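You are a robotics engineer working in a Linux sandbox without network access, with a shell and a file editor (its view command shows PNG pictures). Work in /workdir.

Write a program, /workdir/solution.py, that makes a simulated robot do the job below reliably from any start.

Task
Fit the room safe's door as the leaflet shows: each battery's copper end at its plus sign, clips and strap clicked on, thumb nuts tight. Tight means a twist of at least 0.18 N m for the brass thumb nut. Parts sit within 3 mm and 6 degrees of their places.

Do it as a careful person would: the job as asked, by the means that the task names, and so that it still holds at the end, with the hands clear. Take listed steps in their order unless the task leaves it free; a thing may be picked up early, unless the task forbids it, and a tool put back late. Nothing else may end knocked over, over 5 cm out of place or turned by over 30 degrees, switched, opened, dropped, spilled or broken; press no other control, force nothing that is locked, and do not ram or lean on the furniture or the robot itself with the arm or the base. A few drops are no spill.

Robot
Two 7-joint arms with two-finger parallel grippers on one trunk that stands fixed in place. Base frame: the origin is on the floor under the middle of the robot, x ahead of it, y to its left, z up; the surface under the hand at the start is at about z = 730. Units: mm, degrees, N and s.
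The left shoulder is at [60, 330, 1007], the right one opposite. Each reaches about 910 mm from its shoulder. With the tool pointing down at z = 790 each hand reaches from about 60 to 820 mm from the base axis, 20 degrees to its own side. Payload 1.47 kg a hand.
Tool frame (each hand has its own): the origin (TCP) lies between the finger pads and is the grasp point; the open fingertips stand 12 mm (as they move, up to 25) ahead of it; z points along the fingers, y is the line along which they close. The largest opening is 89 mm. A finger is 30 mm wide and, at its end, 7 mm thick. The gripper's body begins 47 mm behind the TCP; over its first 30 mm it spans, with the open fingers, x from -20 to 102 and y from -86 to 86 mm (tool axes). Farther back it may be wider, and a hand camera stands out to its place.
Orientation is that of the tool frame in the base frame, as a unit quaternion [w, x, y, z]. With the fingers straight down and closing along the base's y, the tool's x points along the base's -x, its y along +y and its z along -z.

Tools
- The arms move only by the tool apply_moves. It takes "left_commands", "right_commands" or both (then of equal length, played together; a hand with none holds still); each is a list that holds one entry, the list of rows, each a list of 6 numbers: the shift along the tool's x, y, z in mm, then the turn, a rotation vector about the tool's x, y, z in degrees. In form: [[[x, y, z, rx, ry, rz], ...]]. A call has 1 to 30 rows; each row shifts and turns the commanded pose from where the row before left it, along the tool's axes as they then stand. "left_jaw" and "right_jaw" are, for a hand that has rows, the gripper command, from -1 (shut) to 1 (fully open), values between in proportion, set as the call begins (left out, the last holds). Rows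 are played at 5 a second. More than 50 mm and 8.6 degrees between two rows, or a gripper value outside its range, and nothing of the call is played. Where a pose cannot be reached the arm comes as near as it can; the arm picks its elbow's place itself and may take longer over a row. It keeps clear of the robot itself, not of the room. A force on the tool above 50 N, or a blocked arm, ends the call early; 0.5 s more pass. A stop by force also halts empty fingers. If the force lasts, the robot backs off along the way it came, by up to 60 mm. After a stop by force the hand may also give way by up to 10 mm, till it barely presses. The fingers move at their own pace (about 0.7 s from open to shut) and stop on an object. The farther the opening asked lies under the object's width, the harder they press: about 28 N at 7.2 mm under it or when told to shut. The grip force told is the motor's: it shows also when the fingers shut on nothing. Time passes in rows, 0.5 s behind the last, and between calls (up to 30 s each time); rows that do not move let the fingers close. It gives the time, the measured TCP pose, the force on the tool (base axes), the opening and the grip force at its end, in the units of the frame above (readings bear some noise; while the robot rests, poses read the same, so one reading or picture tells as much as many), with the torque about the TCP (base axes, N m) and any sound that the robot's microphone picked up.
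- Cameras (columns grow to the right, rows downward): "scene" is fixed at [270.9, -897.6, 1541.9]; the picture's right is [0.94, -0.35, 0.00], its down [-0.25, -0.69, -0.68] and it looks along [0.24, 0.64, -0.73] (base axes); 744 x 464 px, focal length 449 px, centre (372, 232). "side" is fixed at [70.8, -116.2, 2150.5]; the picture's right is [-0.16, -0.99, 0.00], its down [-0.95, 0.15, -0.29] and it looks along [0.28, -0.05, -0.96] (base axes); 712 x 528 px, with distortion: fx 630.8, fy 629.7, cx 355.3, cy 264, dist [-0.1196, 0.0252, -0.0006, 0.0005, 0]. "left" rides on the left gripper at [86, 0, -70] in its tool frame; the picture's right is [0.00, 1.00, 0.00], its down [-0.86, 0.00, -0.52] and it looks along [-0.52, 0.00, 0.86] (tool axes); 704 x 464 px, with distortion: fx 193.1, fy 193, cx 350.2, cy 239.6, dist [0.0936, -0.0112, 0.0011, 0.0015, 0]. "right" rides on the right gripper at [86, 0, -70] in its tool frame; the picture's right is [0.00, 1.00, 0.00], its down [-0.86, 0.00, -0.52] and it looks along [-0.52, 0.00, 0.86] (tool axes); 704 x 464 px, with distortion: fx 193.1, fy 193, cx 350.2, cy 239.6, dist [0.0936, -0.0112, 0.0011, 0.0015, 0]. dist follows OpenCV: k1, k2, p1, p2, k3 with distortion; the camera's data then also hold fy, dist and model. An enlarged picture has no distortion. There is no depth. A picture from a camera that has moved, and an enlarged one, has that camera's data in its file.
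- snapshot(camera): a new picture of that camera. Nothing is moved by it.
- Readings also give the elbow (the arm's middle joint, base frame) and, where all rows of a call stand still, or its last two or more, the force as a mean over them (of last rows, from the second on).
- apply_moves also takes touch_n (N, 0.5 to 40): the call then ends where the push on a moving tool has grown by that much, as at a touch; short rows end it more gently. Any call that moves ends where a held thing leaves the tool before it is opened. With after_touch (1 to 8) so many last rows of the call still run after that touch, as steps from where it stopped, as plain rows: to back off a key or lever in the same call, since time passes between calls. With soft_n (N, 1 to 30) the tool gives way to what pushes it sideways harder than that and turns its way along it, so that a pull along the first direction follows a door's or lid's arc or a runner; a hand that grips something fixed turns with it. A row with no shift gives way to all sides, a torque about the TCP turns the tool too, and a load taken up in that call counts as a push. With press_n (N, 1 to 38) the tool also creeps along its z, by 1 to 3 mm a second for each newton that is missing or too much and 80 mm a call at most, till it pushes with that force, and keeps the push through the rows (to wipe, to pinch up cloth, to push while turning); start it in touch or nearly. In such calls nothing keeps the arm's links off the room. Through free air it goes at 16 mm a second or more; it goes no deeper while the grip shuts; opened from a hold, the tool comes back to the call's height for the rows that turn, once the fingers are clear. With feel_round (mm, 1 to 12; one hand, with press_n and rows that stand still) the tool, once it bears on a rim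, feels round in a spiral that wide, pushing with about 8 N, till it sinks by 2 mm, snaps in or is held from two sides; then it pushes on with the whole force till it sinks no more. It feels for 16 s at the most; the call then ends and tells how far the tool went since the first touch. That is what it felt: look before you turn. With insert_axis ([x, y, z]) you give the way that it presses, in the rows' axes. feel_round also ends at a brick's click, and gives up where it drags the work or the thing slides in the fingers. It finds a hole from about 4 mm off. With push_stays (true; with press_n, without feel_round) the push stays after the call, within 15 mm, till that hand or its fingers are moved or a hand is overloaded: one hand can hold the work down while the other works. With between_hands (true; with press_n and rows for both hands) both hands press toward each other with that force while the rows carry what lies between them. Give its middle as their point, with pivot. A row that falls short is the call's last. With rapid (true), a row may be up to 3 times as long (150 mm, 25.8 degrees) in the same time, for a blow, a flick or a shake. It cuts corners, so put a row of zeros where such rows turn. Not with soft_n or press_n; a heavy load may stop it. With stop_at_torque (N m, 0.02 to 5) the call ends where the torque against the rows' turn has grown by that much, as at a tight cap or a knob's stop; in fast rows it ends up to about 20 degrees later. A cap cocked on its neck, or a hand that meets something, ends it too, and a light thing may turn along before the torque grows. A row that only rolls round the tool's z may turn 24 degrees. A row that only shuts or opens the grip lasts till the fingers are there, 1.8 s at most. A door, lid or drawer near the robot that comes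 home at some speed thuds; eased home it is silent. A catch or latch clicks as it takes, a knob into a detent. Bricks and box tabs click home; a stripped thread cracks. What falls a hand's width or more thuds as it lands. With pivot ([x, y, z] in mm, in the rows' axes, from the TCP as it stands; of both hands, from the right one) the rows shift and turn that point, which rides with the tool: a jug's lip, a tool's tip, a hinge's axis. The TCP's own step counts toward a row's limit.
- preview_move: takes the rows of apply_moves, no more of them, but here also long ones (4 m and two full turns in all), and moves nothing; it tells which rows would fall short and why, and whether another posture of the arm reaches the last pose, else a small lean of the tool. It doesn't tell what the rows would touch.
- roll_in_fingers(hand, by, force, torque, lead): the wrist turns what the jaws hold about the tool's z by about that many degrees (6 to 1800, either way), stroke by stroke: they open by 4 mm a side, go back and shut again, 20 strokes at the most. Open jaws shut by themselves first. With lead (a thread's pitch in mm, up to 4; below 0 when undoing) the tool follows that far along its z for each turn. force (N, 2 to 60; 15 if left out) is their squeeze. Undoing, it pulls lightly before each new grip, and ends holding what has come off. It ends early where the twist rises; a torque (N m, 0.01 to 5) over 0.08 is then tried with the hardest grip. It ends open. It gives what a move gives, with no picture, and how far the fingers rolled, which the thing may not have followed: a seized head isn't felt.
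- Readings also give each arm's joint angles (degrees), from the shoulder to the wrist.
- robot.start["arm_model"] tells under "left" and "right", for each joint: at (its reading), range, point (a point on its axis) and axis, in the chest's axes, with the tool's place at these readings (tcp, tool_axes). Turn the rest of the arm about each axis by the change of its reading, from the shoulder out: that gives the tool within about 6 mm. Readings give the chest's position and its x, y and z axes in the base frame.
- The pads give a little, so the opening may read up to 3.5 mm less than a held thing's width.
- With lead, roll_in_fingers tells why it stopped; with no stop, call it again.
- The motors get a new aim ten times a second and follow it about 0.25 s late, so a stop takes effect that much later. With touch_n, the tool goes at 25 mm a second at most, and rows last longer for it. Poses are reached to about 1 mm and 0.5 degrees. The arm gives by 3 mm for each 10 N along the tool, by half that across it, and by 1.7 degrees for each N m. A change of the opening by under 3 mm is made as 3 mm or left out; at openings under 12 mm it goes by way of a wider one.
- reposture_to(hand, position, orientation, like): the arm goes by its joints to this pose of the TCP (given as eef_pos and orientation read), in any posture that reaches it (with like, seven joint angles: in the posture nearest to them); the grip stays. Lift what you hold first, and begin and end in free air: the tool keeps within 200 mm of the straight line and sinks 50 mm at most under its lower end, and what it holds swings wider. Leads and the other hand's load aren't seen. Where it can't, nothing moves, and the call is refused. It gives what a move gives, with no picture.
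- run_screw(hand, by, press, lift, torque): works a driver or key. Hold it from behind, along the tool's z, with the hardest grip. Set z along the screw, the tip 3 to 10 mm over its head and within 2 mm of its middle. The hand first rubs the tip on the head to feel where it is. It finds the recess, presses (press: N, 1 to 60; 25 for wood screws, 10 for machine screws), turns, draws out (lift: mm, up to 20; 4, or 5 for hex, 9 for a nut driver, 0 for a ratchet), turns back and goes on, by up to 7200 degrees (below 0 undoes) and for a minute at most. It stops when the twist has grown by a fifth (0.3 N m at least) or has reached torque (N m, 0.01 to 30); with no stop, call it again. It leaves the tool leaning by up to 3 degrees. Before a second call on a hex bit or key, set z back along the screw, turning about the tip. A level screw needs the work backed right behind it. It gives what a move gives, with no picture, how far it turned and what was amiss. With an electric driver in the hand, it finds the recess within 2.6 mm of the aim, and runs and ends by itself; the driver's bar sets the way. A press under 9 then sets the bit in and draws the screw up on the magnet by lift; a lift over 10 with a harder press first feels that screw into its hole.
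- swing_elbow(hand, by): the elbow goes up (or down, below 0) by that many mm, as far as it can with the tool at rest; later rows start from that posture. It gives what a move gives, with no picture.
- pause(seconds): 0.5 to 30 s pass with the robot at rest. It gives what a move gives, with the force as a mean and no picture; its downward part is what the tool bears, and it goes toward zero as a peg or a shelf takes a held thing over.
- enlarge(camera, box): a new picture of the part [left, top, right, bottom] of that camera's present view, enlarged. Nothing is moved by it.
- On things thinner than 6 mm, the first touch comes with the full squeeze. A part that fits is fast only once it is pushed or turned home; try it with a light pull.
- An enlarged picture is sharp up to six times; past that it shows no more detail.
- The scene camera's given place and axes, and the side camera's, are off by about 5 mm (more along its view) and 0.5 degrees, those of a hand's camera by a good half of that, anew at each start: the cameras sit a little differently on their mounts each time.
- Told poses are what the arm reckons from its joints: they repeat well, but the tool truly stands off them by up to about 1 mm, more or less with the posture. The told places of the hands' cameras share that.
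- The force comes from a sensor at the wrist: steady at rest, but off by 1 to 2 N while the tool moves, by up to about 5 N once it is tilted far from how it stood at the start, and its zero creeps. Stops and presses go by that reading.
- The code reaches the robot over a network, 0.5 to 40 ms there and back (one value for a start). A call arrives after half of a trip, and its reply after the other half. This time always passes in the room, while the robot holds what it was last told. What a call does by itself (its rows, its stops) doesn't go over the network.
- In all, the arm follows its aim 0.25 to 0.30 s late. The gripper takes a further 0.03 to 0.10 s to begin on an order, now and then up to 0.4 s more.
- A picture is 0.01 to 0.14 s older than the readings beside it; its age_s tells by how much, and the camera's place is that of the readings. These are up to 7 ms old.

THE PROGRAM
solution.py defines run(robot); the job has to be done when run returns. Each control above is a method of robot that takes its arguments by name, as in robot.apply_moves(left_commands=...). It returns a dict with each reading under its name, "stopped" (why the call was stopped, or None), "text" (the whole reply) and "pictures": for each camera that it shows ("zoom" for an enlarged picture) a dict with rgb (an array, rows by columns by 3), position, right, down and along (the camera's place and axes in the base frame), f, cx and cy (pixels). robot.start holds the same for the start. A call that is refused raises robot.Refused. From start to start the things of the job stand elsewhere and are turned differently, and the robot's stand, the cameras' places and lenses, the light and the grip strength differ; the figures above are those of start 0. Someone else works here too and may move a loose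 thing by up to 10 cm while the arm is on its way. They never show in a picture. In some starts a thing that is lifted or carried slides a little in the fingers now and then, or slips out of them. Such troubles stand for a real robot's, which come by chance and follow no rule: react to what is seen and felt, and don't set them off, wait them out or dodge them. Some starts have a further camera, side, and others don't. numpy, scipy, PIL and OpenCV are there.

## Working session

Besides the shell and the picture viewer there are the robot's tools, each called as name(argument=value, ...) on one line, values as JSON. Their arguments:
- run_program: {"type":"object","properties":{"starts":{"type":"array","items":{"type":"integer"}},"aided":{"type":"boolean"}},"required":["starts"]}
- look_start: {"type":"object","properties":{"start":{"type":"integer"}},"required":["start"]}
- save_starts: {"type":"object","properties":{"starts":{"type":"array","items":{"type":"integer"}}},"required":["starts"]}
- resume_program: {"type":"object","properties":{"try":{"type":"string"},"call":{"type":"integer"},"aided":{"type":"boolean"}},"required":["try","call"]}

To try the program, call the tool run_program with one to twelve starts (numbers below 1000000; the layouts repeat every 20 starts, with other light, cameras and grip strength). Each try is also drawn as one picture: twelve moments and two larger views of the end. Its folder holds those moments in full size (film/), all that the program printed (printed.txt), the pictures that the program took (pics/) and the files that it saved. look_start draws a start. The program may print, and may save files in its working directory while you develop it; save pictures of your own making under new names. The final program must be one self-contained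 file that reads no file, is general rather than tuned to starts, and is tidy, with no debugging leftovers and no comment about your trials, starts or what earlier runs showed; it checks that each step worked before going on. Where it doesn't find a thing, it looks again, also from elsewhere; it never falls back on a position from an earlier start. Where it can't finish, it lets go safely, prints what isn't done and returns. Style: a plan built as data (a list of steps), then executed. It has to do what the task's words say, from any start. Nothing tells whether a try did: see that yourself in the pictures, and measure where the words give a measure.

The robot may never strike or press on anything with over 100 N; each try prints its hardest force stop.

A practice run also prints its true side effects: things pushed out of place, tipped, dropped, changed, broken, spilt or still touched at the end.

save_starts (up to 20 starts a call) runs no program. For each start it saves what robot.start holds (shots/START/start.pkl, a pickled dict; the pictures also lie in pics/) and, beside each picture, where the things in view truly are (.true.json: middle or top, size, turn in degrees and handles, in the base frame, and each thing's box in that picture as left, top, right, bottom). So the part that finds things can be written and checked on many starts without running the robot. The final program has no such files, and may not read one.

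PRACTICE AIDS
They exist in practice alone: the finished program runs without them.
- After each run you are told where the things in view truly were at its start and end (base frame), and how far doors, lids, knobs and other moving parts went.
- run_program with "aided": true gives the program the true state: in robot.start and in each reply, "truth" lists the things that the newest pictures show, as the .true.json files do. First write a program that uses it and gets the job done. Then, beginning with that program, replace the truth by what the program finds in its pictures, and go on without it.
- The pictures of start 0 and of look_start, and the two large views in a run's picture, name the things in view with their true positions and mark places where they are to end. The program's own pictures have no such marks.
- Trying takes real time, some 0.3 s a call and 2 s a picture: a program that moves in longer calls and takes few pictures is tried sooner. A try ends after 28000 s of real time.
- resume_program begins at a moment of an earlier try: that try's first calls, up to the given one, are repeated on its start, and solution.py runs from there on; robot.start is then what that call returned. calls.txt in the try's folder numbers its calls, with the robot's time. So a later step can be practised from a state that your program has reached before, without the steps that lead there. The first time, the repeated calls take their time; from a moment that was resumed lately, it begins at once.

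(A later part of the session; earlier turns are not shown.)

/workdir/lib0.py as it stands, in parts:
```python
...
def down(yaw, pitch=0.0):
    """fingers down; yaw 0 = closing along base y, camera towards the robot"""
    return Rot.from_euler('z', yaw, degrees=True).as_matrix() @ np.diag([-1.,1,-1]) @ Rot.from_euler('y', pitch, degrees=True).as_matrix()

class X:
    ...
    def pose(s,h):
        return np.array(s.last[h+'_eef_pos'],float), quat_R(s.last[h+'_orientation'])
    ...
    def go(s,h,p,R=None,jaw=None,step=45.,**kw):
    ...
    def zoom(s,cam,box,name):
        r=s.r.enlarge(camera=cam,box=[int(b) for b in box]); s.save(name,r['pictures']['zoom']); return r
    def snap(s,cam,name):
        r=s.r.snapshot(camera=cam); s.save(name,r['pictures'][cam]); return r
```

run_program(starts=[0], aided=true)

```text
start 0: the program ran to its end; ended at 4 s after 5 calls; force stops 0; side effects: none; picture: runs/002_start0/film.png
truly, at the start (base frame, mm): safe door middle [603.0, -200.0, 750.0], turned 95.0 degrees; locking bar middle [407.0, -270.0, 745.0], turned -63.0 degrees; locking bar middle [434.0, -426.0, 745.0], turned 65.0 degrees; yoke middle [809.0, -483.0, 738.0], turned -15.0 degrees; large gear middle [415.0, 87.0, 738.0], turned -26.0 degrees; small gear middle [510.0, 1.0, 738.0], turned 5.0 degrees; worm motor middle [435.0, 175.0, 740.0], turned -50.0 degrees; circuit board middle [524.0, 225.0, 739.0], turned 68.0 degrees; key barrel middle [452.0, -67.0, 743.0], turned 34.0 degrees; double-a battery middle [604.0, 15.0, 743.0], turned -87.0 degrees; double-a battery middle [637.0, 17.0, 743.0], turned -87.0 degrees; double-a battery middle [508.0, 101.0, 737.0], turned -3.0 degrees; double-a battery middle [745.0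, 127.0, 737.0], turned -19.0 degrees; gear bridge middle [587.0, -561.0, 738.0], turned 67.0 degrees; guide clip middle [436.0, -540.0, 737.0], turned 1.0 degrees; guide clip middle [523.0, -659.0, 737.0], turned -106.0 degrees
truly, at the end (base frame, mm): safe door middle [603.0, -200.0, 750.0], turned 95.0 degrees; locking bar middle [407.0, -270.0, 745.0], turned -63.0 degrees; locking bar middle [434.0, -426.0, 745.0], turned 65.0 degrees; yoke middle [809.0, -483.0, 738.0], turned -15.0 degrees; large gear middle [415.0, 87.0, 738.0], turned -26.0 degrees; small gear middle [510.0, 1.0, 738.0], turned 5.0 degrees; worm motor middle [435.0, 175.0, 740.0], turned -50.0 degrees; circuit board middle [524.0, 225.0, 739.0], turned 68.0 degrees; key barrel middle [452.0, -67.0, 743.0], turned 34.0 degrees; double-a battery middle [604.0, 15.0, 743.0], turned -87.0 degrees; double-a battery middle [637.0, 17.0, 743.0], turned -87.0 degrees; double-a battery middle [508.0, 101.0, 737.0], turned -3.0 degrees; double-a battery middle [745.0, 127.0, 737.0], turned -19.0 degrees; gear bridge middle [587.0, -561.0, 738.0], turned 67.0 degrees; guide clip middle [436.0, -540.0, 737.0], turned 1.0 degrees; guide clip middle [523.0, -659.0, 737.0], turned -106.0 degrees
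 { "name": "double-a battery", "centre": [ 745.0, 127.0, 737.0 ], "size": [ 50.0, 14.0, 14.0 ], "yaw": -19.0, "tilt": 0, "foot_top_z": [ 730.0, 744.0 ] }, { "name": "gear bridge", "centre": [ 587.0, -561.0, 738.0 ], "size": [ 24.0, 168.0, 17.0 ], "yaw": 67.0, "tilt": 0, "foot_top_z": [ 730.0, 747.0 ] }, { "name": "guide clip", "centre": [ 436.0, -540.0, 737.0 ], "size": [ 16.0, 34.0, 15.0 ], "yaw": 1.0, "tilt": 0, "foot_top_z": [ 730.0, 745.0 ] }, { "name": "guide clip", "centre": [ 523.0, -659.0, 737.0 ], "size": [ 16.0, 34.0, 15.0 ], "yaw": -106.0, "tilt": 0, "foot_top_z": [ 730.0, 745.0 ] } ]
3.41 times; it has an f, cx and cy of its own
{'position': array([  70.8, -116.2, 2150.5]), 'right': array([-0.1605, -0.987 ,  0.    ]), 'down': array([-0.9455,  0.1537, -0.2871]), 'along': array([ 0.2834, -0.0461, -0.9579]), 'f': 2148.5, 'cx': 453.2, 'cy': 805.4, 'age_s': 0.049} (526, 712, 3) 1.7019457817077637
time: 1.9
left_eef_pos: [427.3, 175.4, 1038.3]
left_orientation: [-0.001, 0.0, 1.0, -0.001]
left_contact_force: [-0.2, 0.1, -0.2]
left_wrist_torque: [-0.01, -0.03, 0.0]
left_width: 88.7
left_grip_force: 0.1
left_joint angles: [39.3, -16.1, -14.5, 121.2, -4.0, 74.5, -153.6]
left_elbow: [42.9, 360.8, 1303.1]
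right_eef_pos: [600.1, -170.7, 1020.5]
right_orientation: [0.301, 0.0, 0.954, 0.001]
right_contact_force: [-0.1, -0.1, -0.3]
right_wrist_torque: [0.01, -0.06, 0.02]
right_width: 88.7
right_grip_force: 0.0
right_joint angles: [67.0, -5.0, -48.0, 124.7, -30.5, 28.1, -138.9]
right_elbow: [100.1, -336.8, 1301.9]
right joints allow a turn about the tool's z of: [310.0, -60.0]
chest position: [-0.0, 0.0, 1007.0]
chest axes: [[1.0, 0.0, 0.0], [0.0, 1.0, 0.0], [0.0, 0.0, 1.0]] [] 3.070841073989868
time: 3.9
left_eef_pos: [427.2, 175.4, 1038.3]
left_orientation: [-0.001, 0.0, 1.0, -0.001]
left_contact_force: [-0.1, 0.3, 0.0]
left_wrist_torque: [-0.05, -0.01, 0.0]
left_width: 88.7
left_grip_force: 0.1
left_joint angles: [39.3, -16.1, -14.5, 121.2, -4.0, 74.5, -153.5]
left_elbow: [42.9, 360.8, 1303.1]
right_eef_pos: [599.9, -198.8, 900.4]
right_orientation: [-0.13, 0.0, 0.992, 0.0]
right_contact_force: [-0.2, 0.0, 0.2]
right_wrist_torque: [0.0, -0.05, 0.0]
right_width: 88.7
right_grip_force: 0.1
right_joint angles: [27.7, 33.7, -20.9, 81.8, 13.8, 81.7, -175.3]
right_elbow: [248.9, -252.0, 1224.0]
right joints allow a turn about the tool's z of: [360.0, 0.0]
chest position: [-0.1, 0.0, 1007.0]
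chest axes: [[1.0, 0.0, 0.0001], [0.0, 1.0, 0.0], [-0.0001, 0.0, 1.0]] []
```

```bash
cd /workdir; find runs | head -60; cat runs/002_start0/calls.txt; head -c 3000 runs/002_start0/printed.txt
```

```text
runs
runs/002_start0
runs/002_start0/film
runs/002_start0/film/01_0s.png
runs/002_start0/film/07_4s.png
runs/002_start0/film/03_0s.png
runs/002_start0/film/11_4s.png
runs/002_start0/film/09_4s.png
runs/002_start0/film/02_0s.png
runs/002_start0/film/08_4s.png
runs/002_start0/film/00_0s.png
runs/002_start0/film/10_4s.png
runs/002_start0/film/04_0s.png
runs/002_start0/film/05_0s.png
runs/002_start0/film/06_4s.png
runs/002_start0/r1.png
runs/002_start0/r2.pkl
runs/002_start0/calls.txt
runs/002_start0/solution.py
runs/002_start0/side_leaf.png
runs/002_start0/printed.txt
runs/002_start0/r1.pkl
runs/002_start0/r2.png
runs/002_start0/pics
runs/002_start0/pics/005_right.png
runs/002_start0/pics/000_scene.png
runs/002_start0/pics/000_left.json
runs/002_start0/pics/003_right.png
runs/002_start0/pics/000_left.png
runs/002_start0/pics/005_right.json
runs/002_start0/pics/000_scene.json
runs/002_start0/pics/000_right.png
runs/002_start0/pics/001_zoom.png
runs/002_start0/pics/001_zoom.json
runs/002_start0/pics/000_side.json
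runs/002_start0/pics/003_right.json
runs/002_start0/pics/000_right.json
runs/002_start0/pics/000_side.png
runs/002_start0/side_leaf.pkl
runs/002_start0/film.png
1 0.1 s enlarge
2 1.9 s apply_moves
3 1.9 s snapshot
4 3.9 s apply_moves
5 3.9 s snapshot
[ { "name": "safe door", "centre": [ 603.0, -200.0, 750.0 ], "size": [ 311.0, 190.0, 41.0 ], "yaw": 95.0, "tilt": 0, "foot_top_z": [ 730.0, 771.0 ] }, { "name": "locking bar", "centre": [ 407.0, -270.0, 745.0 ], "size": [ 108.0, 18.0, 31.0 ], "yaw": -63.0, "tilt": 0, "foot_top_z": [ 730.0, 761.0 ] }, { "name": "locking bar", "centre": [ 434.0, -426.0, 745.0 ], "size": [ 108.0, 18.0, 31.0 ], "yaw": 65.0, "tilt": 0, "foot_top_z": [ 730.0, 761.0 ] }, { "name": "yoke", "centre": [ 809.0, -483.0, 738.0 ], "size": [ 22.0, 120.0, 17.0 ], "yaw": -15.0, "tilt": 0, "foot_top_z": [ 730.0, 747.0 ] }, { "name": "large gear", "centre": [ 415.0, 87.0, 738.0 ], "size": [ 46.0, 43.0, 17.0 ], "yaw": -26.0, "tilt": 0, "foot_top_z": [ 730.0, 747.0 ] }, { "name": "small gear", "centre": [ 510.0, 1.0, 738.0 ], "size": [ 24.0, 22.0, 17.0 ], "yaw": 5.0, "tilt": 0, "foot_top_z": [ 730.0, 747.0 ] }, { "name": "worm motor", "centre": [ 435.0, 175.0, 740.0 ], "size": [ 78.0, 24.0, 20.0 ], "yaw": -50.0, "tilt": 0, "foot_top_z": [ 730.0, 750.0 ] }, { "name": "circuit board", "centre": [ 524.0, 225.0, 739.0 ], "size": [ 58.0, 44.0, 18.0 ], "yaw": 68.0, "tilt": 0, "foot_top_z": [ 730.0, 748.0 ] }, { "name": "key barrel", "centre": [ 452.0, -67.0, 743.0 ], "size": [ 22.0, 22.0, 26.0 ], "yaw": 34.0, "tilt": 0, "foot_top_z": [ 730.0, 756.0 ] }, { "name": "double-a battery", "centre": [ 604.0, 15.0, 743.0 ], "size": [ 50.0, 14.0, 14.0 ], "yaw": -87.0, "tilt": 7, "foot_top_z": [ 735.0, 751.0 ] }, { "name": "double-a battery", "centre": [ 637.0, 17.0, 743.0 ], "size":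 [ 50.0, 14.0, 14.0 ], "yaw": -87.0, "tilt": 7, "foot_top_z": [ 735.0, 751.0 ] }, { "name": "double-a battery", "centre": [ 508.0, 101.0, 737.0 ], "size": [ 50.0, 14.0, 14.0 ], "yaw": -3.0, "tilt": 0, "foot_top_z": [ 730.0, 744.0 ] }, { "name": "double-a battery", "centre": [ 745.0, 127.0, 737.0 ], "size": [ 50.0, 14.0, 14.0 ], "yaw": -19.0, "tilt": 0, "foot_top_z": [ 730.0, 744.0 ] }, { "name": "gear bridge", "centre": [ 587.0, -561.0, 738.0 ], "size": [ 24.0, 168.0, 17.0 ], "yaw": 67.0, "tilt": 0, "foot_top_z": [ 730.0, 747.0 ] }, { "name": "guide clip", "centre": [ 436.0, -540.0, 737.0 ], "size": [ 16.0, 34.0, 15.0 ], "yaw": 1.0, "tilt": 0, "foot_top_z": [ 730.0, 745.0 ] }, { "name": "guide clip", "centre": [ 523.0, -659.0, 737.0 ], "size": [ 16.0, 34.0, 15.0 ], "yaw": -106.0, "tilt": 0, "foot_top_z": [ 730.0, 745.0 ] } ]
3.41 times; it has an f, cx and cy of its own
{'position': array([  70.8, -116.2, 2150.5]), 'right': array([-0.1605, -0.987 ,  0.    ]), 'down': array([-0.9455,  0.1537, -0.2871]), 'along': array([ 0.2834, -0.0461, -0.9579]), 'f': 2148.5, 'cx': 453.2, 'cy': 805.4, 'age_s': 0.049} (526, 712, 3) 1.7019457817077637
time: 1.9
left_eef_pos: [427.3, 175.4, 1038.3]
left_orientation: [-0.001, 0.0, 1.0, -0.001]
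left_contact_force: [-0.2, 0.1, -0.2]
left_wrist_torque: [-0.01, -0.03, 0.0]
left_width: 88.7
left_grip_force: 0.1
left_joint angles: [39.3, -16.1, -14.5, 121.2, -4.0, 74.5, -153.6]
left_elbow: [42.9, 
```

View /workdir/runs/002_start0/side_leaf.png

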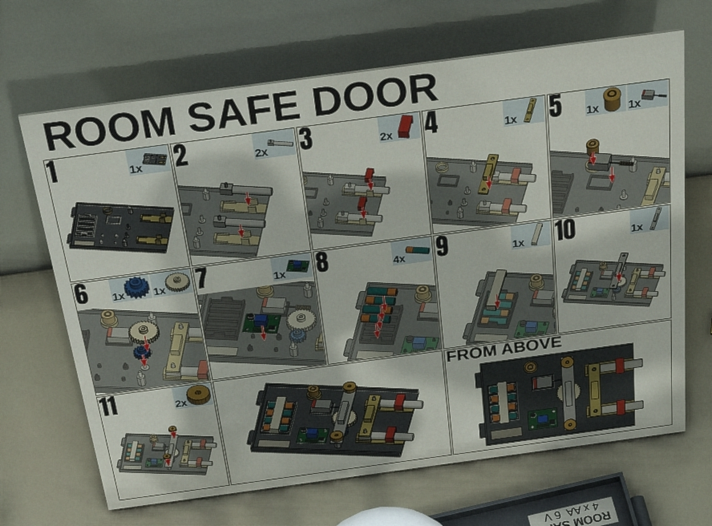

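View /workdir/runs/002_start0/r1.png

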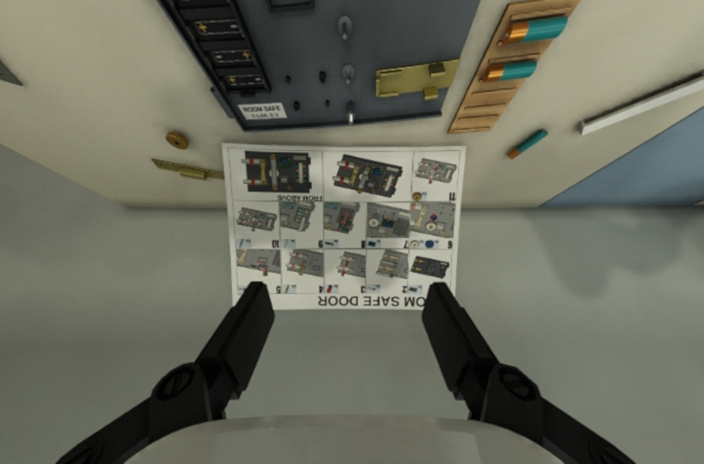

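View /workdir/runs/002_start0/r2.png

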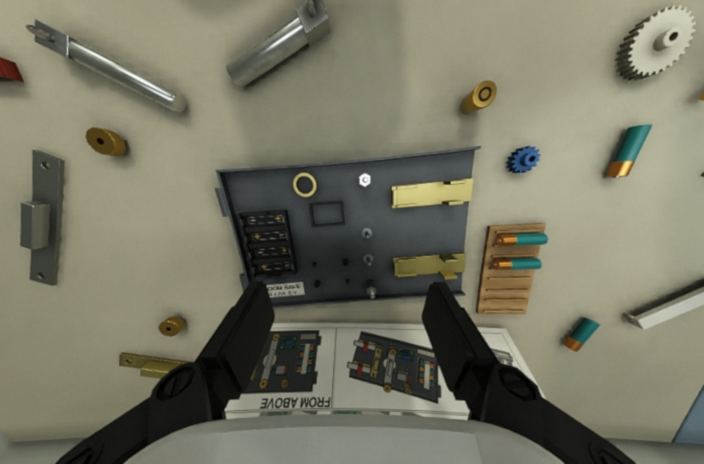

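View /workdir/runs/002_start0/film.png

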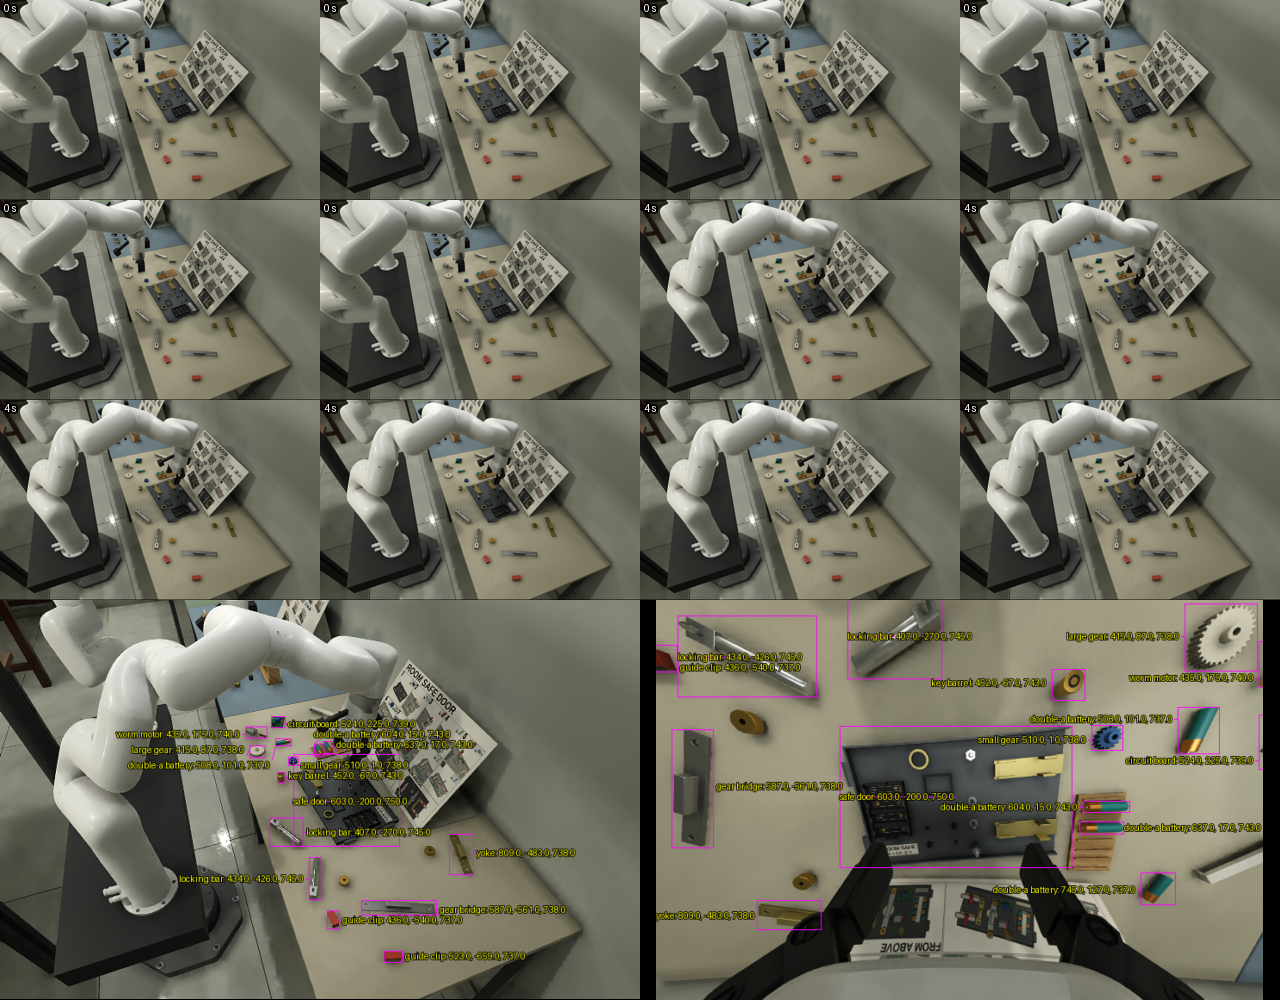

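```bash
cd /workdir; cat >> lib0.py <<'EOF'

def project(pic,P):
    P=np.atleast_2d(np.asarray(P,float))-pic['position']
    z=P@pic['along']; x=P@pic['right']/z; y=P@pic['down']/z
    if 'dist' in pic:
        k1,k2,p1,p2,k3=pic['dist']; r2=x*x+y*y; k=1+r2*(k1+r2*(k2+r2*k3))
        x,y=x*k+2*p1*x*y+p2*(r2+2*x*x), y*k+p1*(r2+2*y*y)+2*p2*x*y
    return np.c_[pic['f']*x+pic['cx'], pic.get('fy',pic['f'])*y+pic['cy']]
def camat(x,h,target,dist,yaw=0,pitch=31.1):
    """put the camera's axis on target"""
    R=down(yaw,pitch); a=R@np.array([-0.5166,0,0.8562]); c=np.array(target,float)-a*dist
    return x.go(h,c-R@np.array([86,0,-70.]),R)
def zc(x,h,name,k,u=350,v=239):
    w=704/k/2; hh=464/k/2
    return x.zoom(h,[u-w,v-hh,u+w,v+hh],name)
EOF
cat lib0.py > solution.py; cat >> solution.py <<'EOF'
def run(robot):
    x=X(robot)
    r=x.go('right',[690,-190,990],down(0,-15)); 
    x.snap('right','r1')
    for i in range(3):
        for j in range(3):
            x.zoom('right',[150+i*130,95+j*85,150+i*130+146,95+j*85+96],f'leaf{i}{j}')
    x.go('right',[600,-200,950],down(0,15))
    camat(x,'right',[603,-200,735],260); 
    x.snap('right','door0')
    zc(x,'right','doorz',2.6)
    zc(x,'right','doorzl',5,300,235)
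    zc(x,'right','doorzr',5,410,235)
    zc(x,'right','doorzm',5,350,200)
    zc(x,'right','doorzn',5,350,280)
    camat(x,'right',[603,-200,735],260,pitch=-10); 
    zc(x,'right','door2z',2.6)
    zc(x,'right','door2zl',5,300,235)
    zc(x,'right','door2zr',5,410,235)
EOF
```

```text
(no output)
```

run_program(starts=[0])

```text
start 0: the program ran to its end; ended at 7 s after 23 calls; force stops 0; side effects: none; picture: runs/003_start0/film.png
truly, at the start (base frame, mm): safe door middle [603.0, -200.0, 750.0], turned 95.0 degrees; locking bar middle [407.0, -270.0, 745.0], turned -63.0 degrees; locking bar middle [434.0, -426.0, 745.0], turned 65.0 degrees; yoke middle [809.0, -483.0, 738.0], turned -15.0 degrees; large gear middle [415.0, 87.0, 738.0], turned -26.0 degrees; small gear middle [510.0, 1.0, 738.0], turned 5.0 degrees; worm motor middle [435.0, 175.0, 740.0], turned -50.0 degrees; circuit board middle [524.0, 225.0, 739.0], turned 68.0 degrees; key barrel middle [452.0, -67.0, 743.0], turned 34.0 degrees; double-a battery middle [604.0, 15.0, 743.0], turned -87.0 degrees; double-a battery middle [637.0, 17.0, 743.0], turned -87.0 degrees; double-a battery middle [508.0, 101.0, 737.0], turned -3.0 degrees; double-a battery middle [745.0, 127.0, 737.0], turned -19.0 degrees; gear bridge middle [587.0, -561.0, 738.0], turned 67.0 degrees; guide clip middle [436.0, -540.0, 737.0], turned 1.0 degrees; guide clip middle [523.0, -659.0, 737.0], turned -106.0 degrees
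truly, at the end (base frame, mm): safe door middle [603.0, -200.0, 750.0], turned 95.0 degrees; locking bar middle [407.0, -270.0, 745.0], turned -63.0 degrees; locking bar middle [434.0, -426.0, 745.0], turned 65.0 degrees; yoke middle [809.0, -483.0, 738.0], turned -15.0 degrees; large gear middle [415.0, 87.0, 738.0], turned -26.0 degrees; small gear middle [510.0, 1.0, 738.0], turned 5.0 degrees; worm motor middle [435.0, 175.0, 740.0], turned -50.0 degrees; circuit board middle [524.0, 225.0, 739.0], turned 68.0 degrees; key barrel middle [452.0, -67.0, 743.0], turned 34.0 degrees; double-a battery middle [604.0, 15.0, 743.0], turned -87.0 degrees; double-a battery middle [637.0, 17.0, 743.0], turned -87.0 degrees; double-a battery middle [508.0, 101.0, 737.0], turned -3.0 degrees; double-a battery middle [745.0, 127.0, 737.0], turned -19.0 degrees; gear bridge middle [587.0, -561.0, 738.0], turned 67.0 degrees; guide clip middle [436.0, -540.0, 737.0], turned 1.0 degrees; guide clip middle [523.0, -659.0, 737.0], turned -106.0 degrees
```

```bash
cd /workdir; cat > mont.py <<'EOF'
import sys,cv2,numpy as np
# mont.py out cols scale files...
out=sys.argv[1]; cols=int(sys.argv[2]); sc=float(sys.argv[3]); fs=sys.argv[4:]
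rot=False
if fs[0]=='rot': rot=True; fs=fs[1:]
ims=[]
for f in fs:
    im=cv2.imread(f)
    if rot: im=im[::-1,::-1].copy()
    im=cv2.resize(im,None,fx=sc,fy=sc,interpolation=cv2.INTER_AREA if sc<1 else cv2.INTER_CUBIC)
    cv2.putText(im,'/'.join(f.split('/')[-2:])[:-4],(3,14),0,0.45,(0,255,255),1); ims.append(im)
H=max(i.shape[0] for i in ims); W=max(i.shape[1] for i in ims)
rows=(len(ims)+cols-1)//cols
M=np.zeros((rows*H,cols*W,3),np.uint8)
for k,im in enumerate(ims): M[k//cols*H:k//cols*H+im.shape[0],k%cols*W:k%cols*W+im.shape[1]]=im
cv2.imwrite(out,M)
EOF
python3 - <<'EOF'
import pickle,cv2,numpy as np
d='runs/003_start0/'
# stitch the leaflet tiles
f=900;W,H=2000,1400
M=np.zeros((H,W,3),np.uint8)
for i in range(3):
  for j in range(3):
    p=pickle.load(open(d+f'leaf{i}{j}.pkl','rb'))
    s=f/p['f']
    A=np.array([[s,0,1000-s*p['cx']],[0,s,720-s*p['cy']]])
    w=cv2.warpAffine(p['rgb'],A,(W,H),flags=cv2.INTER_CUBIC); m=cv2.warpAffine(np.ones(p['rgb'].shape[:2],np.uint8),A,(W,H),flags=0)
    m=cv2.erode(m,np.ones((5,5)))
    M[m>0]=w[m>0]
M=M[::-1,::-1,::-1]
cv2.imwrite('tmp/leaf.png',M)
EOF
```

```text
(no output)
```

View /workdir/tmp/leaf.png

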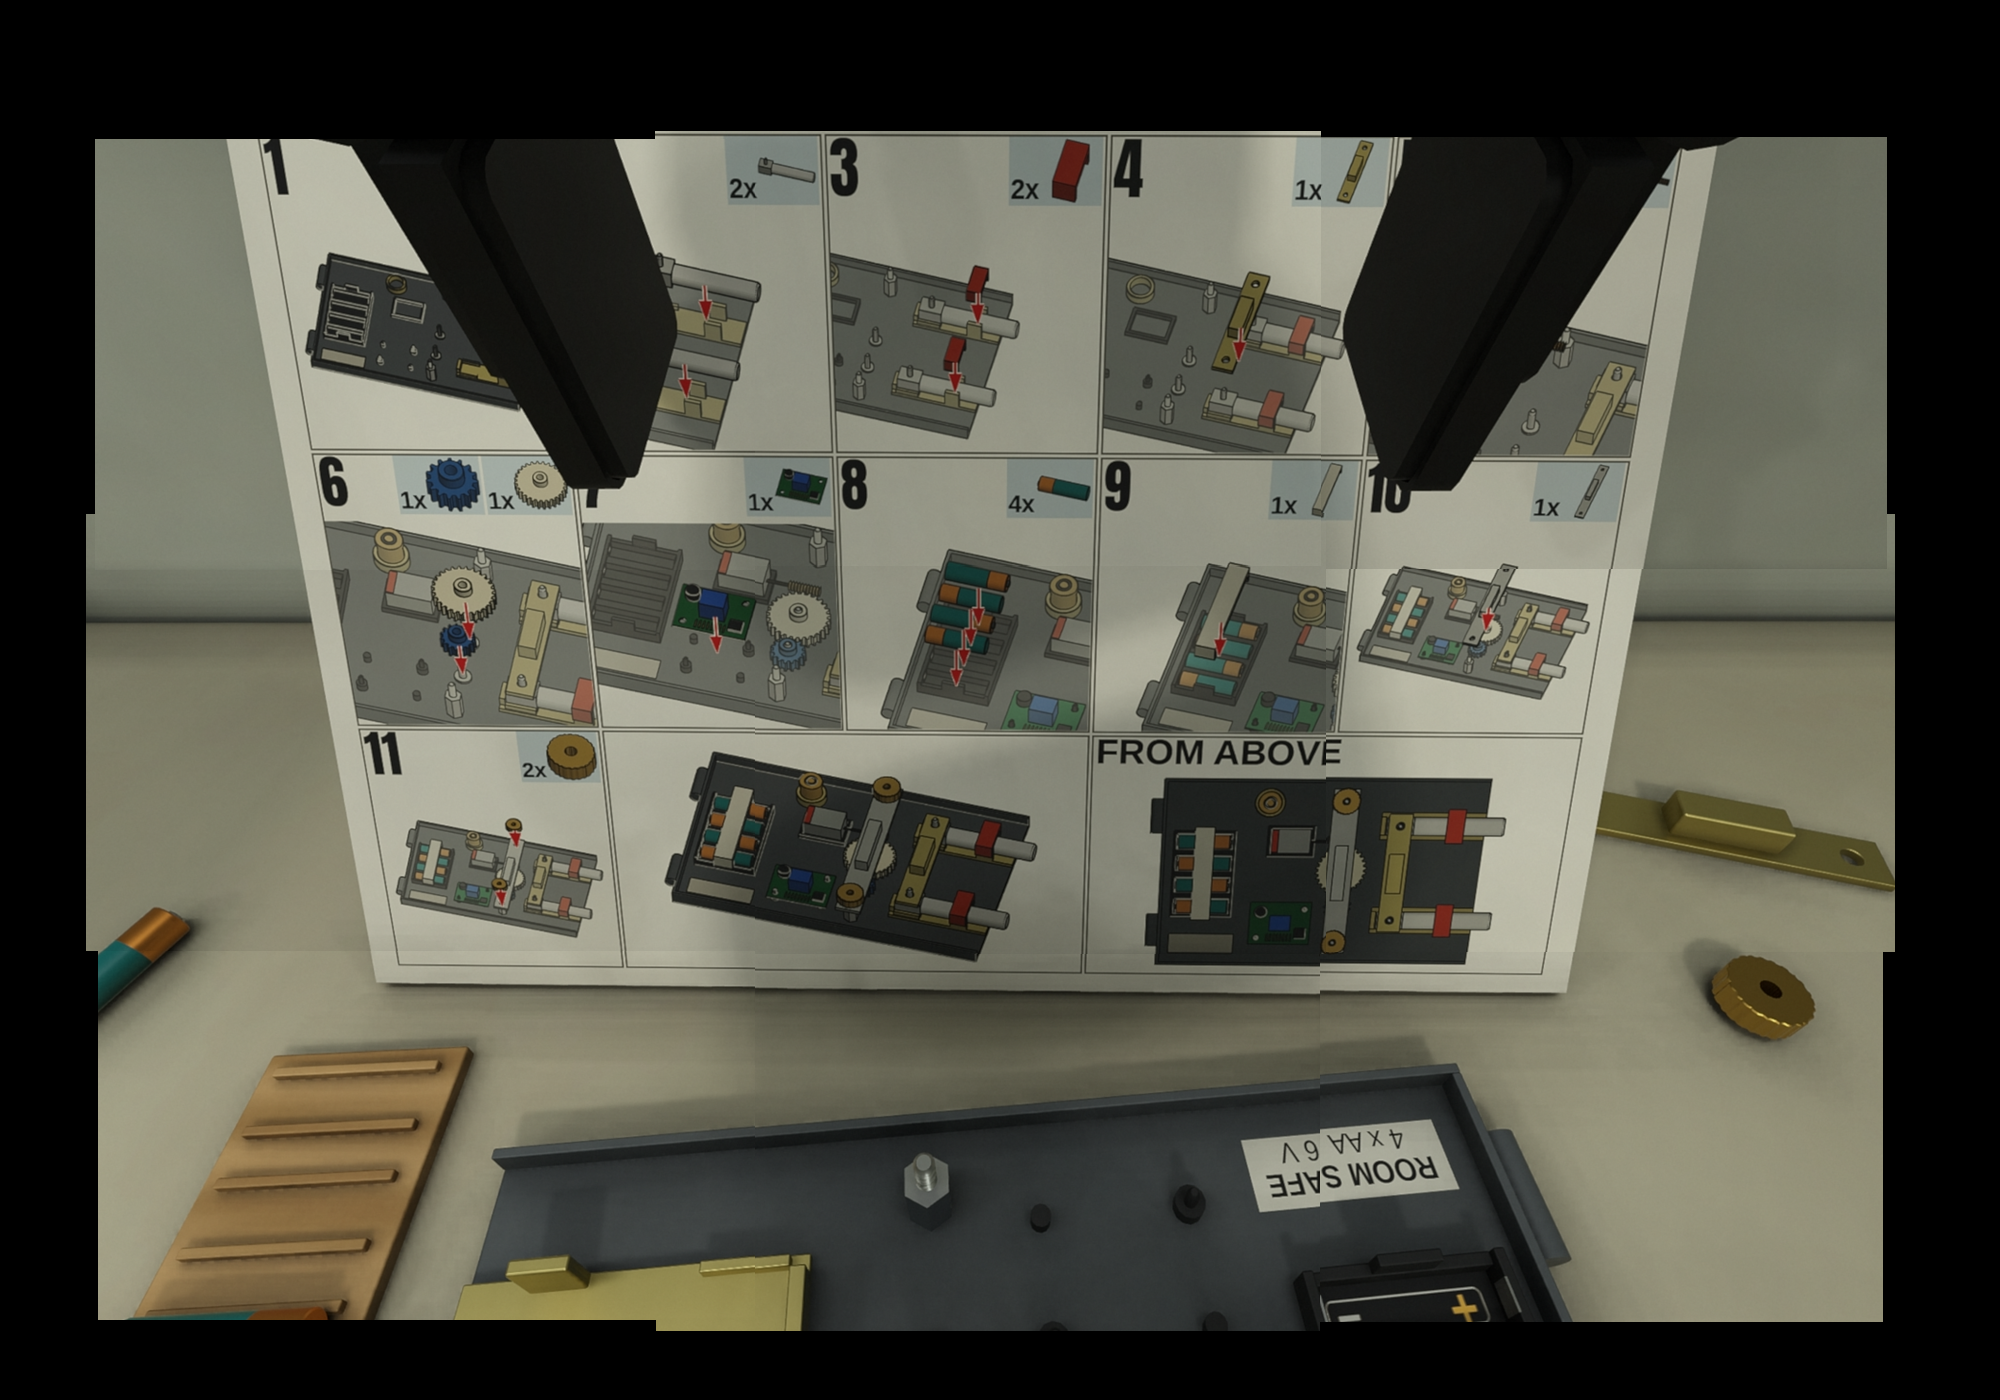

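```bash
cd /workdir; d=runs/003_start0; python3 mont.py tmp/m.png 2 1 $d/doorz.png $d/door2z.png $d/doorzl.png $d/doorzr.png $d/door2zl.png $d/door2zr.png
```

```text
(no output)
```

View /workdir/tmp/m.png

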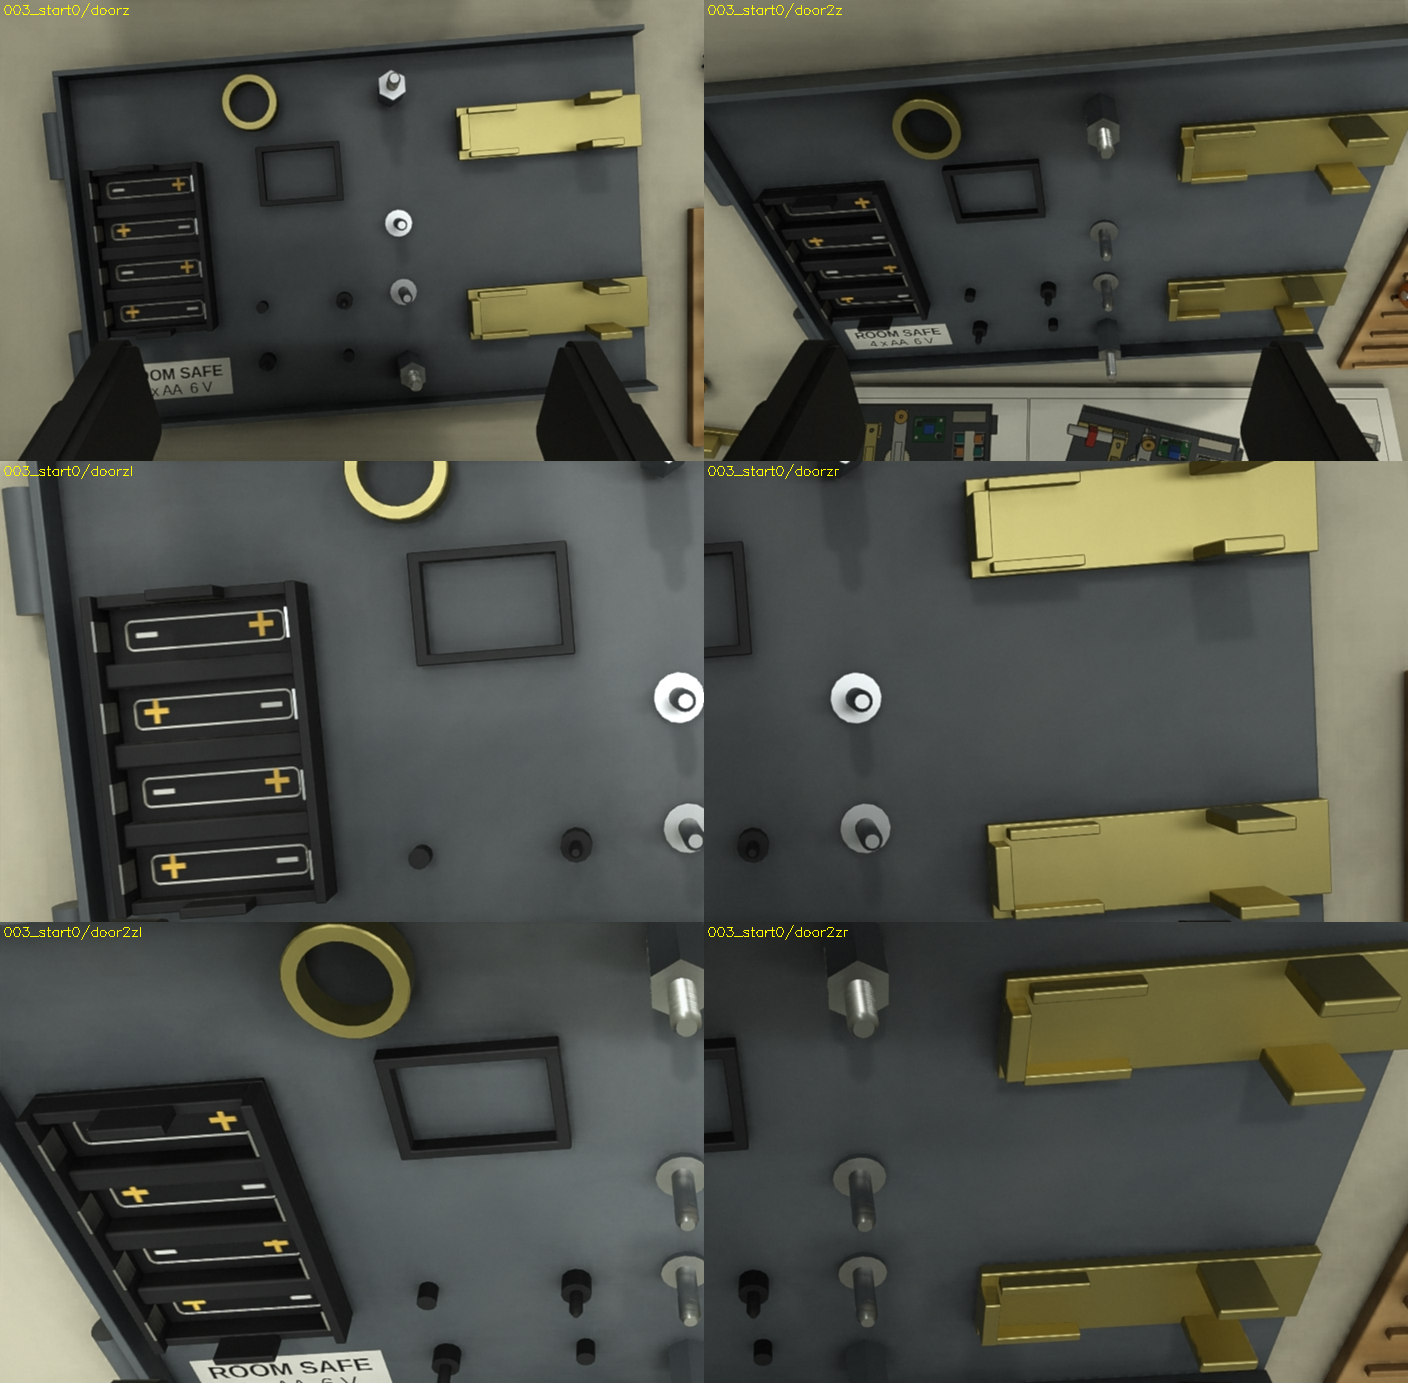

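```bash
cd /workdir; cat > truth.py <<'EOF'
import json,glob
def things(i):
    out={}
    for c in ['scene','right','left','side']:
        try: t=json.load(open(f'/workdir/shots/{i}/pics/000_{c}.true.json'))['things']
        except FileNotFoundError: continue
        for x in t: out[(x['name'],tuple(x['centre']))]=x
    return list(out.values())
EOF
python3 - <<'EOF'
from truth import things
from collections import defaultdict
S=defaultdict(set)
for i in range(20):
    T=things(i)
    d=[t for t in T if t['name']=='safe door'][0]
    print(i,len(T),'door',d['centre'],d['yaw'],d['foot_top_z'], 'x',min(t['centre'][0] for t in T),max(t['centre'][0] for t in T),'y',min(t['centre'][1] for t in T),max(t['centre'][1] for t in T), 'tilt',[(t['name'][:8],t['tilt']) for t in T if t['tilt']])
    for t in T: S[t['name']].add((tuple(t['size']),t['foot_top_z'][1]-t['foot_top_z'][0]))
for k,v in S.items(): print(k,v)
EOF
cat lib0.py > solution.py; cat >> solution.py <<'EOF'
def run(robot):
    x=X(robot)
    P={'bar':[434,-426,740],'yoke':[809,-483,738],'bridge':[587,-561,738],'clip':[436,-540,737],'nut':[500,-455,735],'barrel':[452,-67,743],'sgear':[510,1,738],'rack':[655,15,740]}
    Q={'lgear':[415,87,738],'motor':[435,175,740],'board':[524,225,739],'batt':[508,101,737],'strap':[680,205,737]}
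    K={'bar':3.5,'yoke':3.5,'bridge':2.5,'rack':2.5,'strap':3.5,'motor':4.5}
    for h,PP in (('right',P),('left',Q)):
        for n,p in PP.items():
            if n=='yoke':
                camat(x,h,p,200,yaw=-15,pitch=5); zc(x,h,n+'_a',3.5)
                camat(x,h,p,200,yaw=-15,pitch=-20); zc(x,h,n+'_b',3.5)
                continue
            camat(x,h,p,200,pitch=31); zc(x,h,n+'_a',K.get(n,6))
            camat(x,h,p,200,pitch=-15); zc(x,h,n+'_b',K.get(n,6))
            pp,R=x.pose(h); x.go(h,pp+[0,0,40],down(0,10))
        if h=='right': x.go(h,[440,-300,980],down(0))
EOF
```

```text
0 16 door [603.0, -200.0, 750.0] 95.0 [730.0, 771.0] x 407.0 809.0 y -659.0 225.0 tilt [('double-a', 7), ('double-a', 7)]
1 16 door [437.0, -167.0, 750.0] -177.0 [730.0, 771.0] x 318.0 662.0 y -688.0 238.0 tilt []
2 16 door [468.0, -217.0, 750.0] -99.0 [730.0, 771.0] x 339.0 735.0 y -598.0 243.0 tilt [('double-a', 7)]
3 16 door [443.0, -259.0, 750.0] -90.0 [730.0, 771.0] x 290.0 645.0 y -740.0 111.0 tilt [('double-a', 7), ('double-a', 7)]
4 16 door [478.0, -225.0, 750.0] -84.0 [730.0, 771.0] x 336.0 721.0 y -644.0 236.0 tilt [('double-a', 7)]
5 16 door [443.0, -283.0, 750.0] 106.0 [730.0, 771.0] x 352.0 735.0 y -707.0 201.0 tilt [('double-a', 7)]
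6 16 door [393.0, -159.0, 750.0] -90.0 [730.0, 771.0] x 229.0 635.0 y -604.0 248.0 tilt []
7 16 door [440.0, -299.0, 750.0] 89.0 [730.0, 771.0] x 272.0 745.0 y -767.0 110.0 tilt [('double-a', 7), ('double-a', 116)]
8 16 door [390.0, -336.0, 750.0] 15.0 [730.0, 771.0] x 240.0 571.0 y -790.0 134.0 tilt [('double-a', 7)]
9 16 door [487.0, -172.0, 750.0] -89.0 [730.0, 771.0] x 336.0 759.0 y -639.0 276.0 tilt [('double-a', 173)]
10 16 door [518.0, -248.0, 750.0] -101.0 [730.0, 771.0] x 339.0 727.0 y -702.0 164.0 tilt [('double-a', 7), ('double-a', 7)]
11 16 door [353.0, -356.0, 750.0] -97.0 [730.0, 771.0] x 247.0 582.0 y -765.0 111.0 tilt [('double-a', 7), ('double-a', 7)]
12 16 door [469.0, -237.0, 750.0] -92.0 [730.0, 771.0] x 336.0 652.0 y -675.0 199.0 tilt [('double-a', 7), ('double-a', 7)]
13 16 door [508.0, -244.0, 750.0] -170.0 [730.0, 771.0] x 339.0 716.0 y -661.0 222.0 tilt [('double-a', 7)]
14 16 door [464.0, -267.0, 750.0] -91.0 [730.0, 771.0] x 309.0 624.0 y -718.0 194.0 tilt [('double-a', 7), ('double-a', 128)]
15 16 door [450.0, -260.0, 750.0] -78.0 [730.0, 771.0] x 361.0 748.0 y -719.0 175.0 tilt []
16 16 door [462.0, -216.0, 750.0] -94.0 [730.0, 771.0] x 312.0 705.0 y -721.0 157.0 tilt [('double-a', 23), ('double-a', 7)]
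17 16 door [512.0, -316.0, 750.0] 7.0 [730.0, 771.0] x 336.0 710.0 y -715.0 129.0 tilt []
18 16 door [493.0, -159.0, 750.0] -90.0 [730.0, 771.0] x 333.0 719.0 y -621.0 302.0 tilt [('double-a', 7)]
19 16 door [381.0, -293.0, 750.0] -88.0 [730.0, 771.0] x 226.0 585.0 y -816.0 141.0 tilt [('double-a', 7)]
safe door {((311.0, 190.0, 41.0), 41.0)}
locking bar {((108.0, 18.0, 31.0), 31.0)}
yoke {((22.0, 120.0, 17.0), 17.0)}
large gear {((46.0, 43.0, 17.0), 17.0)}
small gear {((24.0, 22.0, 17.0), 17.0)}
worm motor {((78.0, 24.0, 20.0), 20.0)}
circuit board {((58.0, 44.0, 18.0), 18.0)}
key barrel {((22.0, 22.0, 26.0), 26.0)}
double-a battery {((50.0, 14.0, 14.0), 20.0), ((50.0, 14.0, 14.0), 16.0), ((50.0, 14.0, 14.0), 19.0), ((50.0, 14.0, 14.0), 18.0), ((50.0, 14.0, 14.0), 14.0)}
gear bridge {((24.0, 168.0, 17.0), 17.0)}
guide clip {((16.0, 34.0, 15.0), 15.0)}
```

run_program(starts=[0])

```text
start 0: the program ran to its end; ended at 66 s after 65 calls; force stops 0; side effects: none; picture: runs/004_start0/film.png
truly, at the start (base frame, mm): safe door middle [603.0, -200.0, 750.0], turned 95.0 degrees; locking bar middle [407.0, -270.0, 745.0], turned -63.0 degrees; locking bar middle [434.0, -426.0, 745.0], turned 65.0 degrees; yoke middle [809.0, -483.0, 738.0], turned -15.0 degrees; large gear middle [415.0, 87.0, 738.0], turned -26.0 degrees; small gear middle [510.0, 1.0, 738.0], turned 5.0 degrees; worm motor middle [435.0, 175.0, 740.0], turned -50.0 degrees; circuit board middle [524.0, 225.0, 739.0], turned 68.0 degrees; key barrel middle [452.0, -67.0, 743.0], turned 34.0 degrees; double-a battery middle [604.0, 15.0, 743.0], turned -87.0 degrees; double-a battery middle [637.0, 17.0, 743.0], turned -87.0 degrees; double-a battery middle [508.0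, 101.0, 737.0], turned -3.0 degrees; double-a battery middle [745.0, 127.0, 737.0], turned -19.0 degrees; gear bridge middle [587.0, -561.0, 738.0], turned 67.0 degrees; guide clip middle [436.0, -540.0, 737.0], turned 1.0 degrees; guide clip middle [523.0, -659.0, 737.0], turned -106.0 degrees
truly, at the end (base frame, mm): safe door middle [603.0, -200.0, 750.0], turned 95.0 degrees; locking bar middle [407.0, -270.0, 745.0], turned -63.0 degrees; locking bar middle [434.0, -426.0, 745.0], turned 65.0 degrees; yoke middle [809.0, -483.0, 738.0], turned -15.0 degrees; large gear middle [415.0, 87.0, 738.0], turned -26.0 degrees; small gear middle [510.0, 1.0, 738.0], turned 5.0 degrees; worm motor middle [435.0, 175.0, 740.0], turned -50.0 degrees; circuit board middle [524.0, 225.0, 739.0], turned 68.0 degrees; key barrel middle [452.0, -67.0, 743.0], turned 34.0 degrees; double-a battery middle [604.0, 15.0, 743.0], turned -87.0 degrees; double-a battery middle [637.0, 17.0, 743.0], turned -87.0 degrees; double-a battery middle [508.0, 101.0, 737.0], turned -3.0 degrees; double-a battery middle [745.0, 127.0, 737.0], turned -19.0 degrees; gear bridge middle [587.0, -561.0, 738.0], turned 67.0 degrees; guide clip middle [436.0, -540.0, 737.0], turned 1.0 degrees; guide clip middle [523.0, -659.0, 737.0], turned -106.0 degrees
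```

```bash
cd /workdir; d=runs/004_start0; cat $d/printed.txt; python3 mont.py tmp/m.png 3 0.85 $d/{bar,yoke,bridge}_a.png $d/{bar,yoke,bridge}_b.png $d/{clip,nut,barrel}_a.png $d/{clip,nut,barrel}_b.png;  python3 mont.py tmp/m2.png 3 0.85 $d/{sgear,lgear,motor}_a.png $d/{sgear,lgear,motor}_b.png $d/{board,strap,rack}_a.png $d/{board,strap,rack}_b.png
```

```text
(no output)
```

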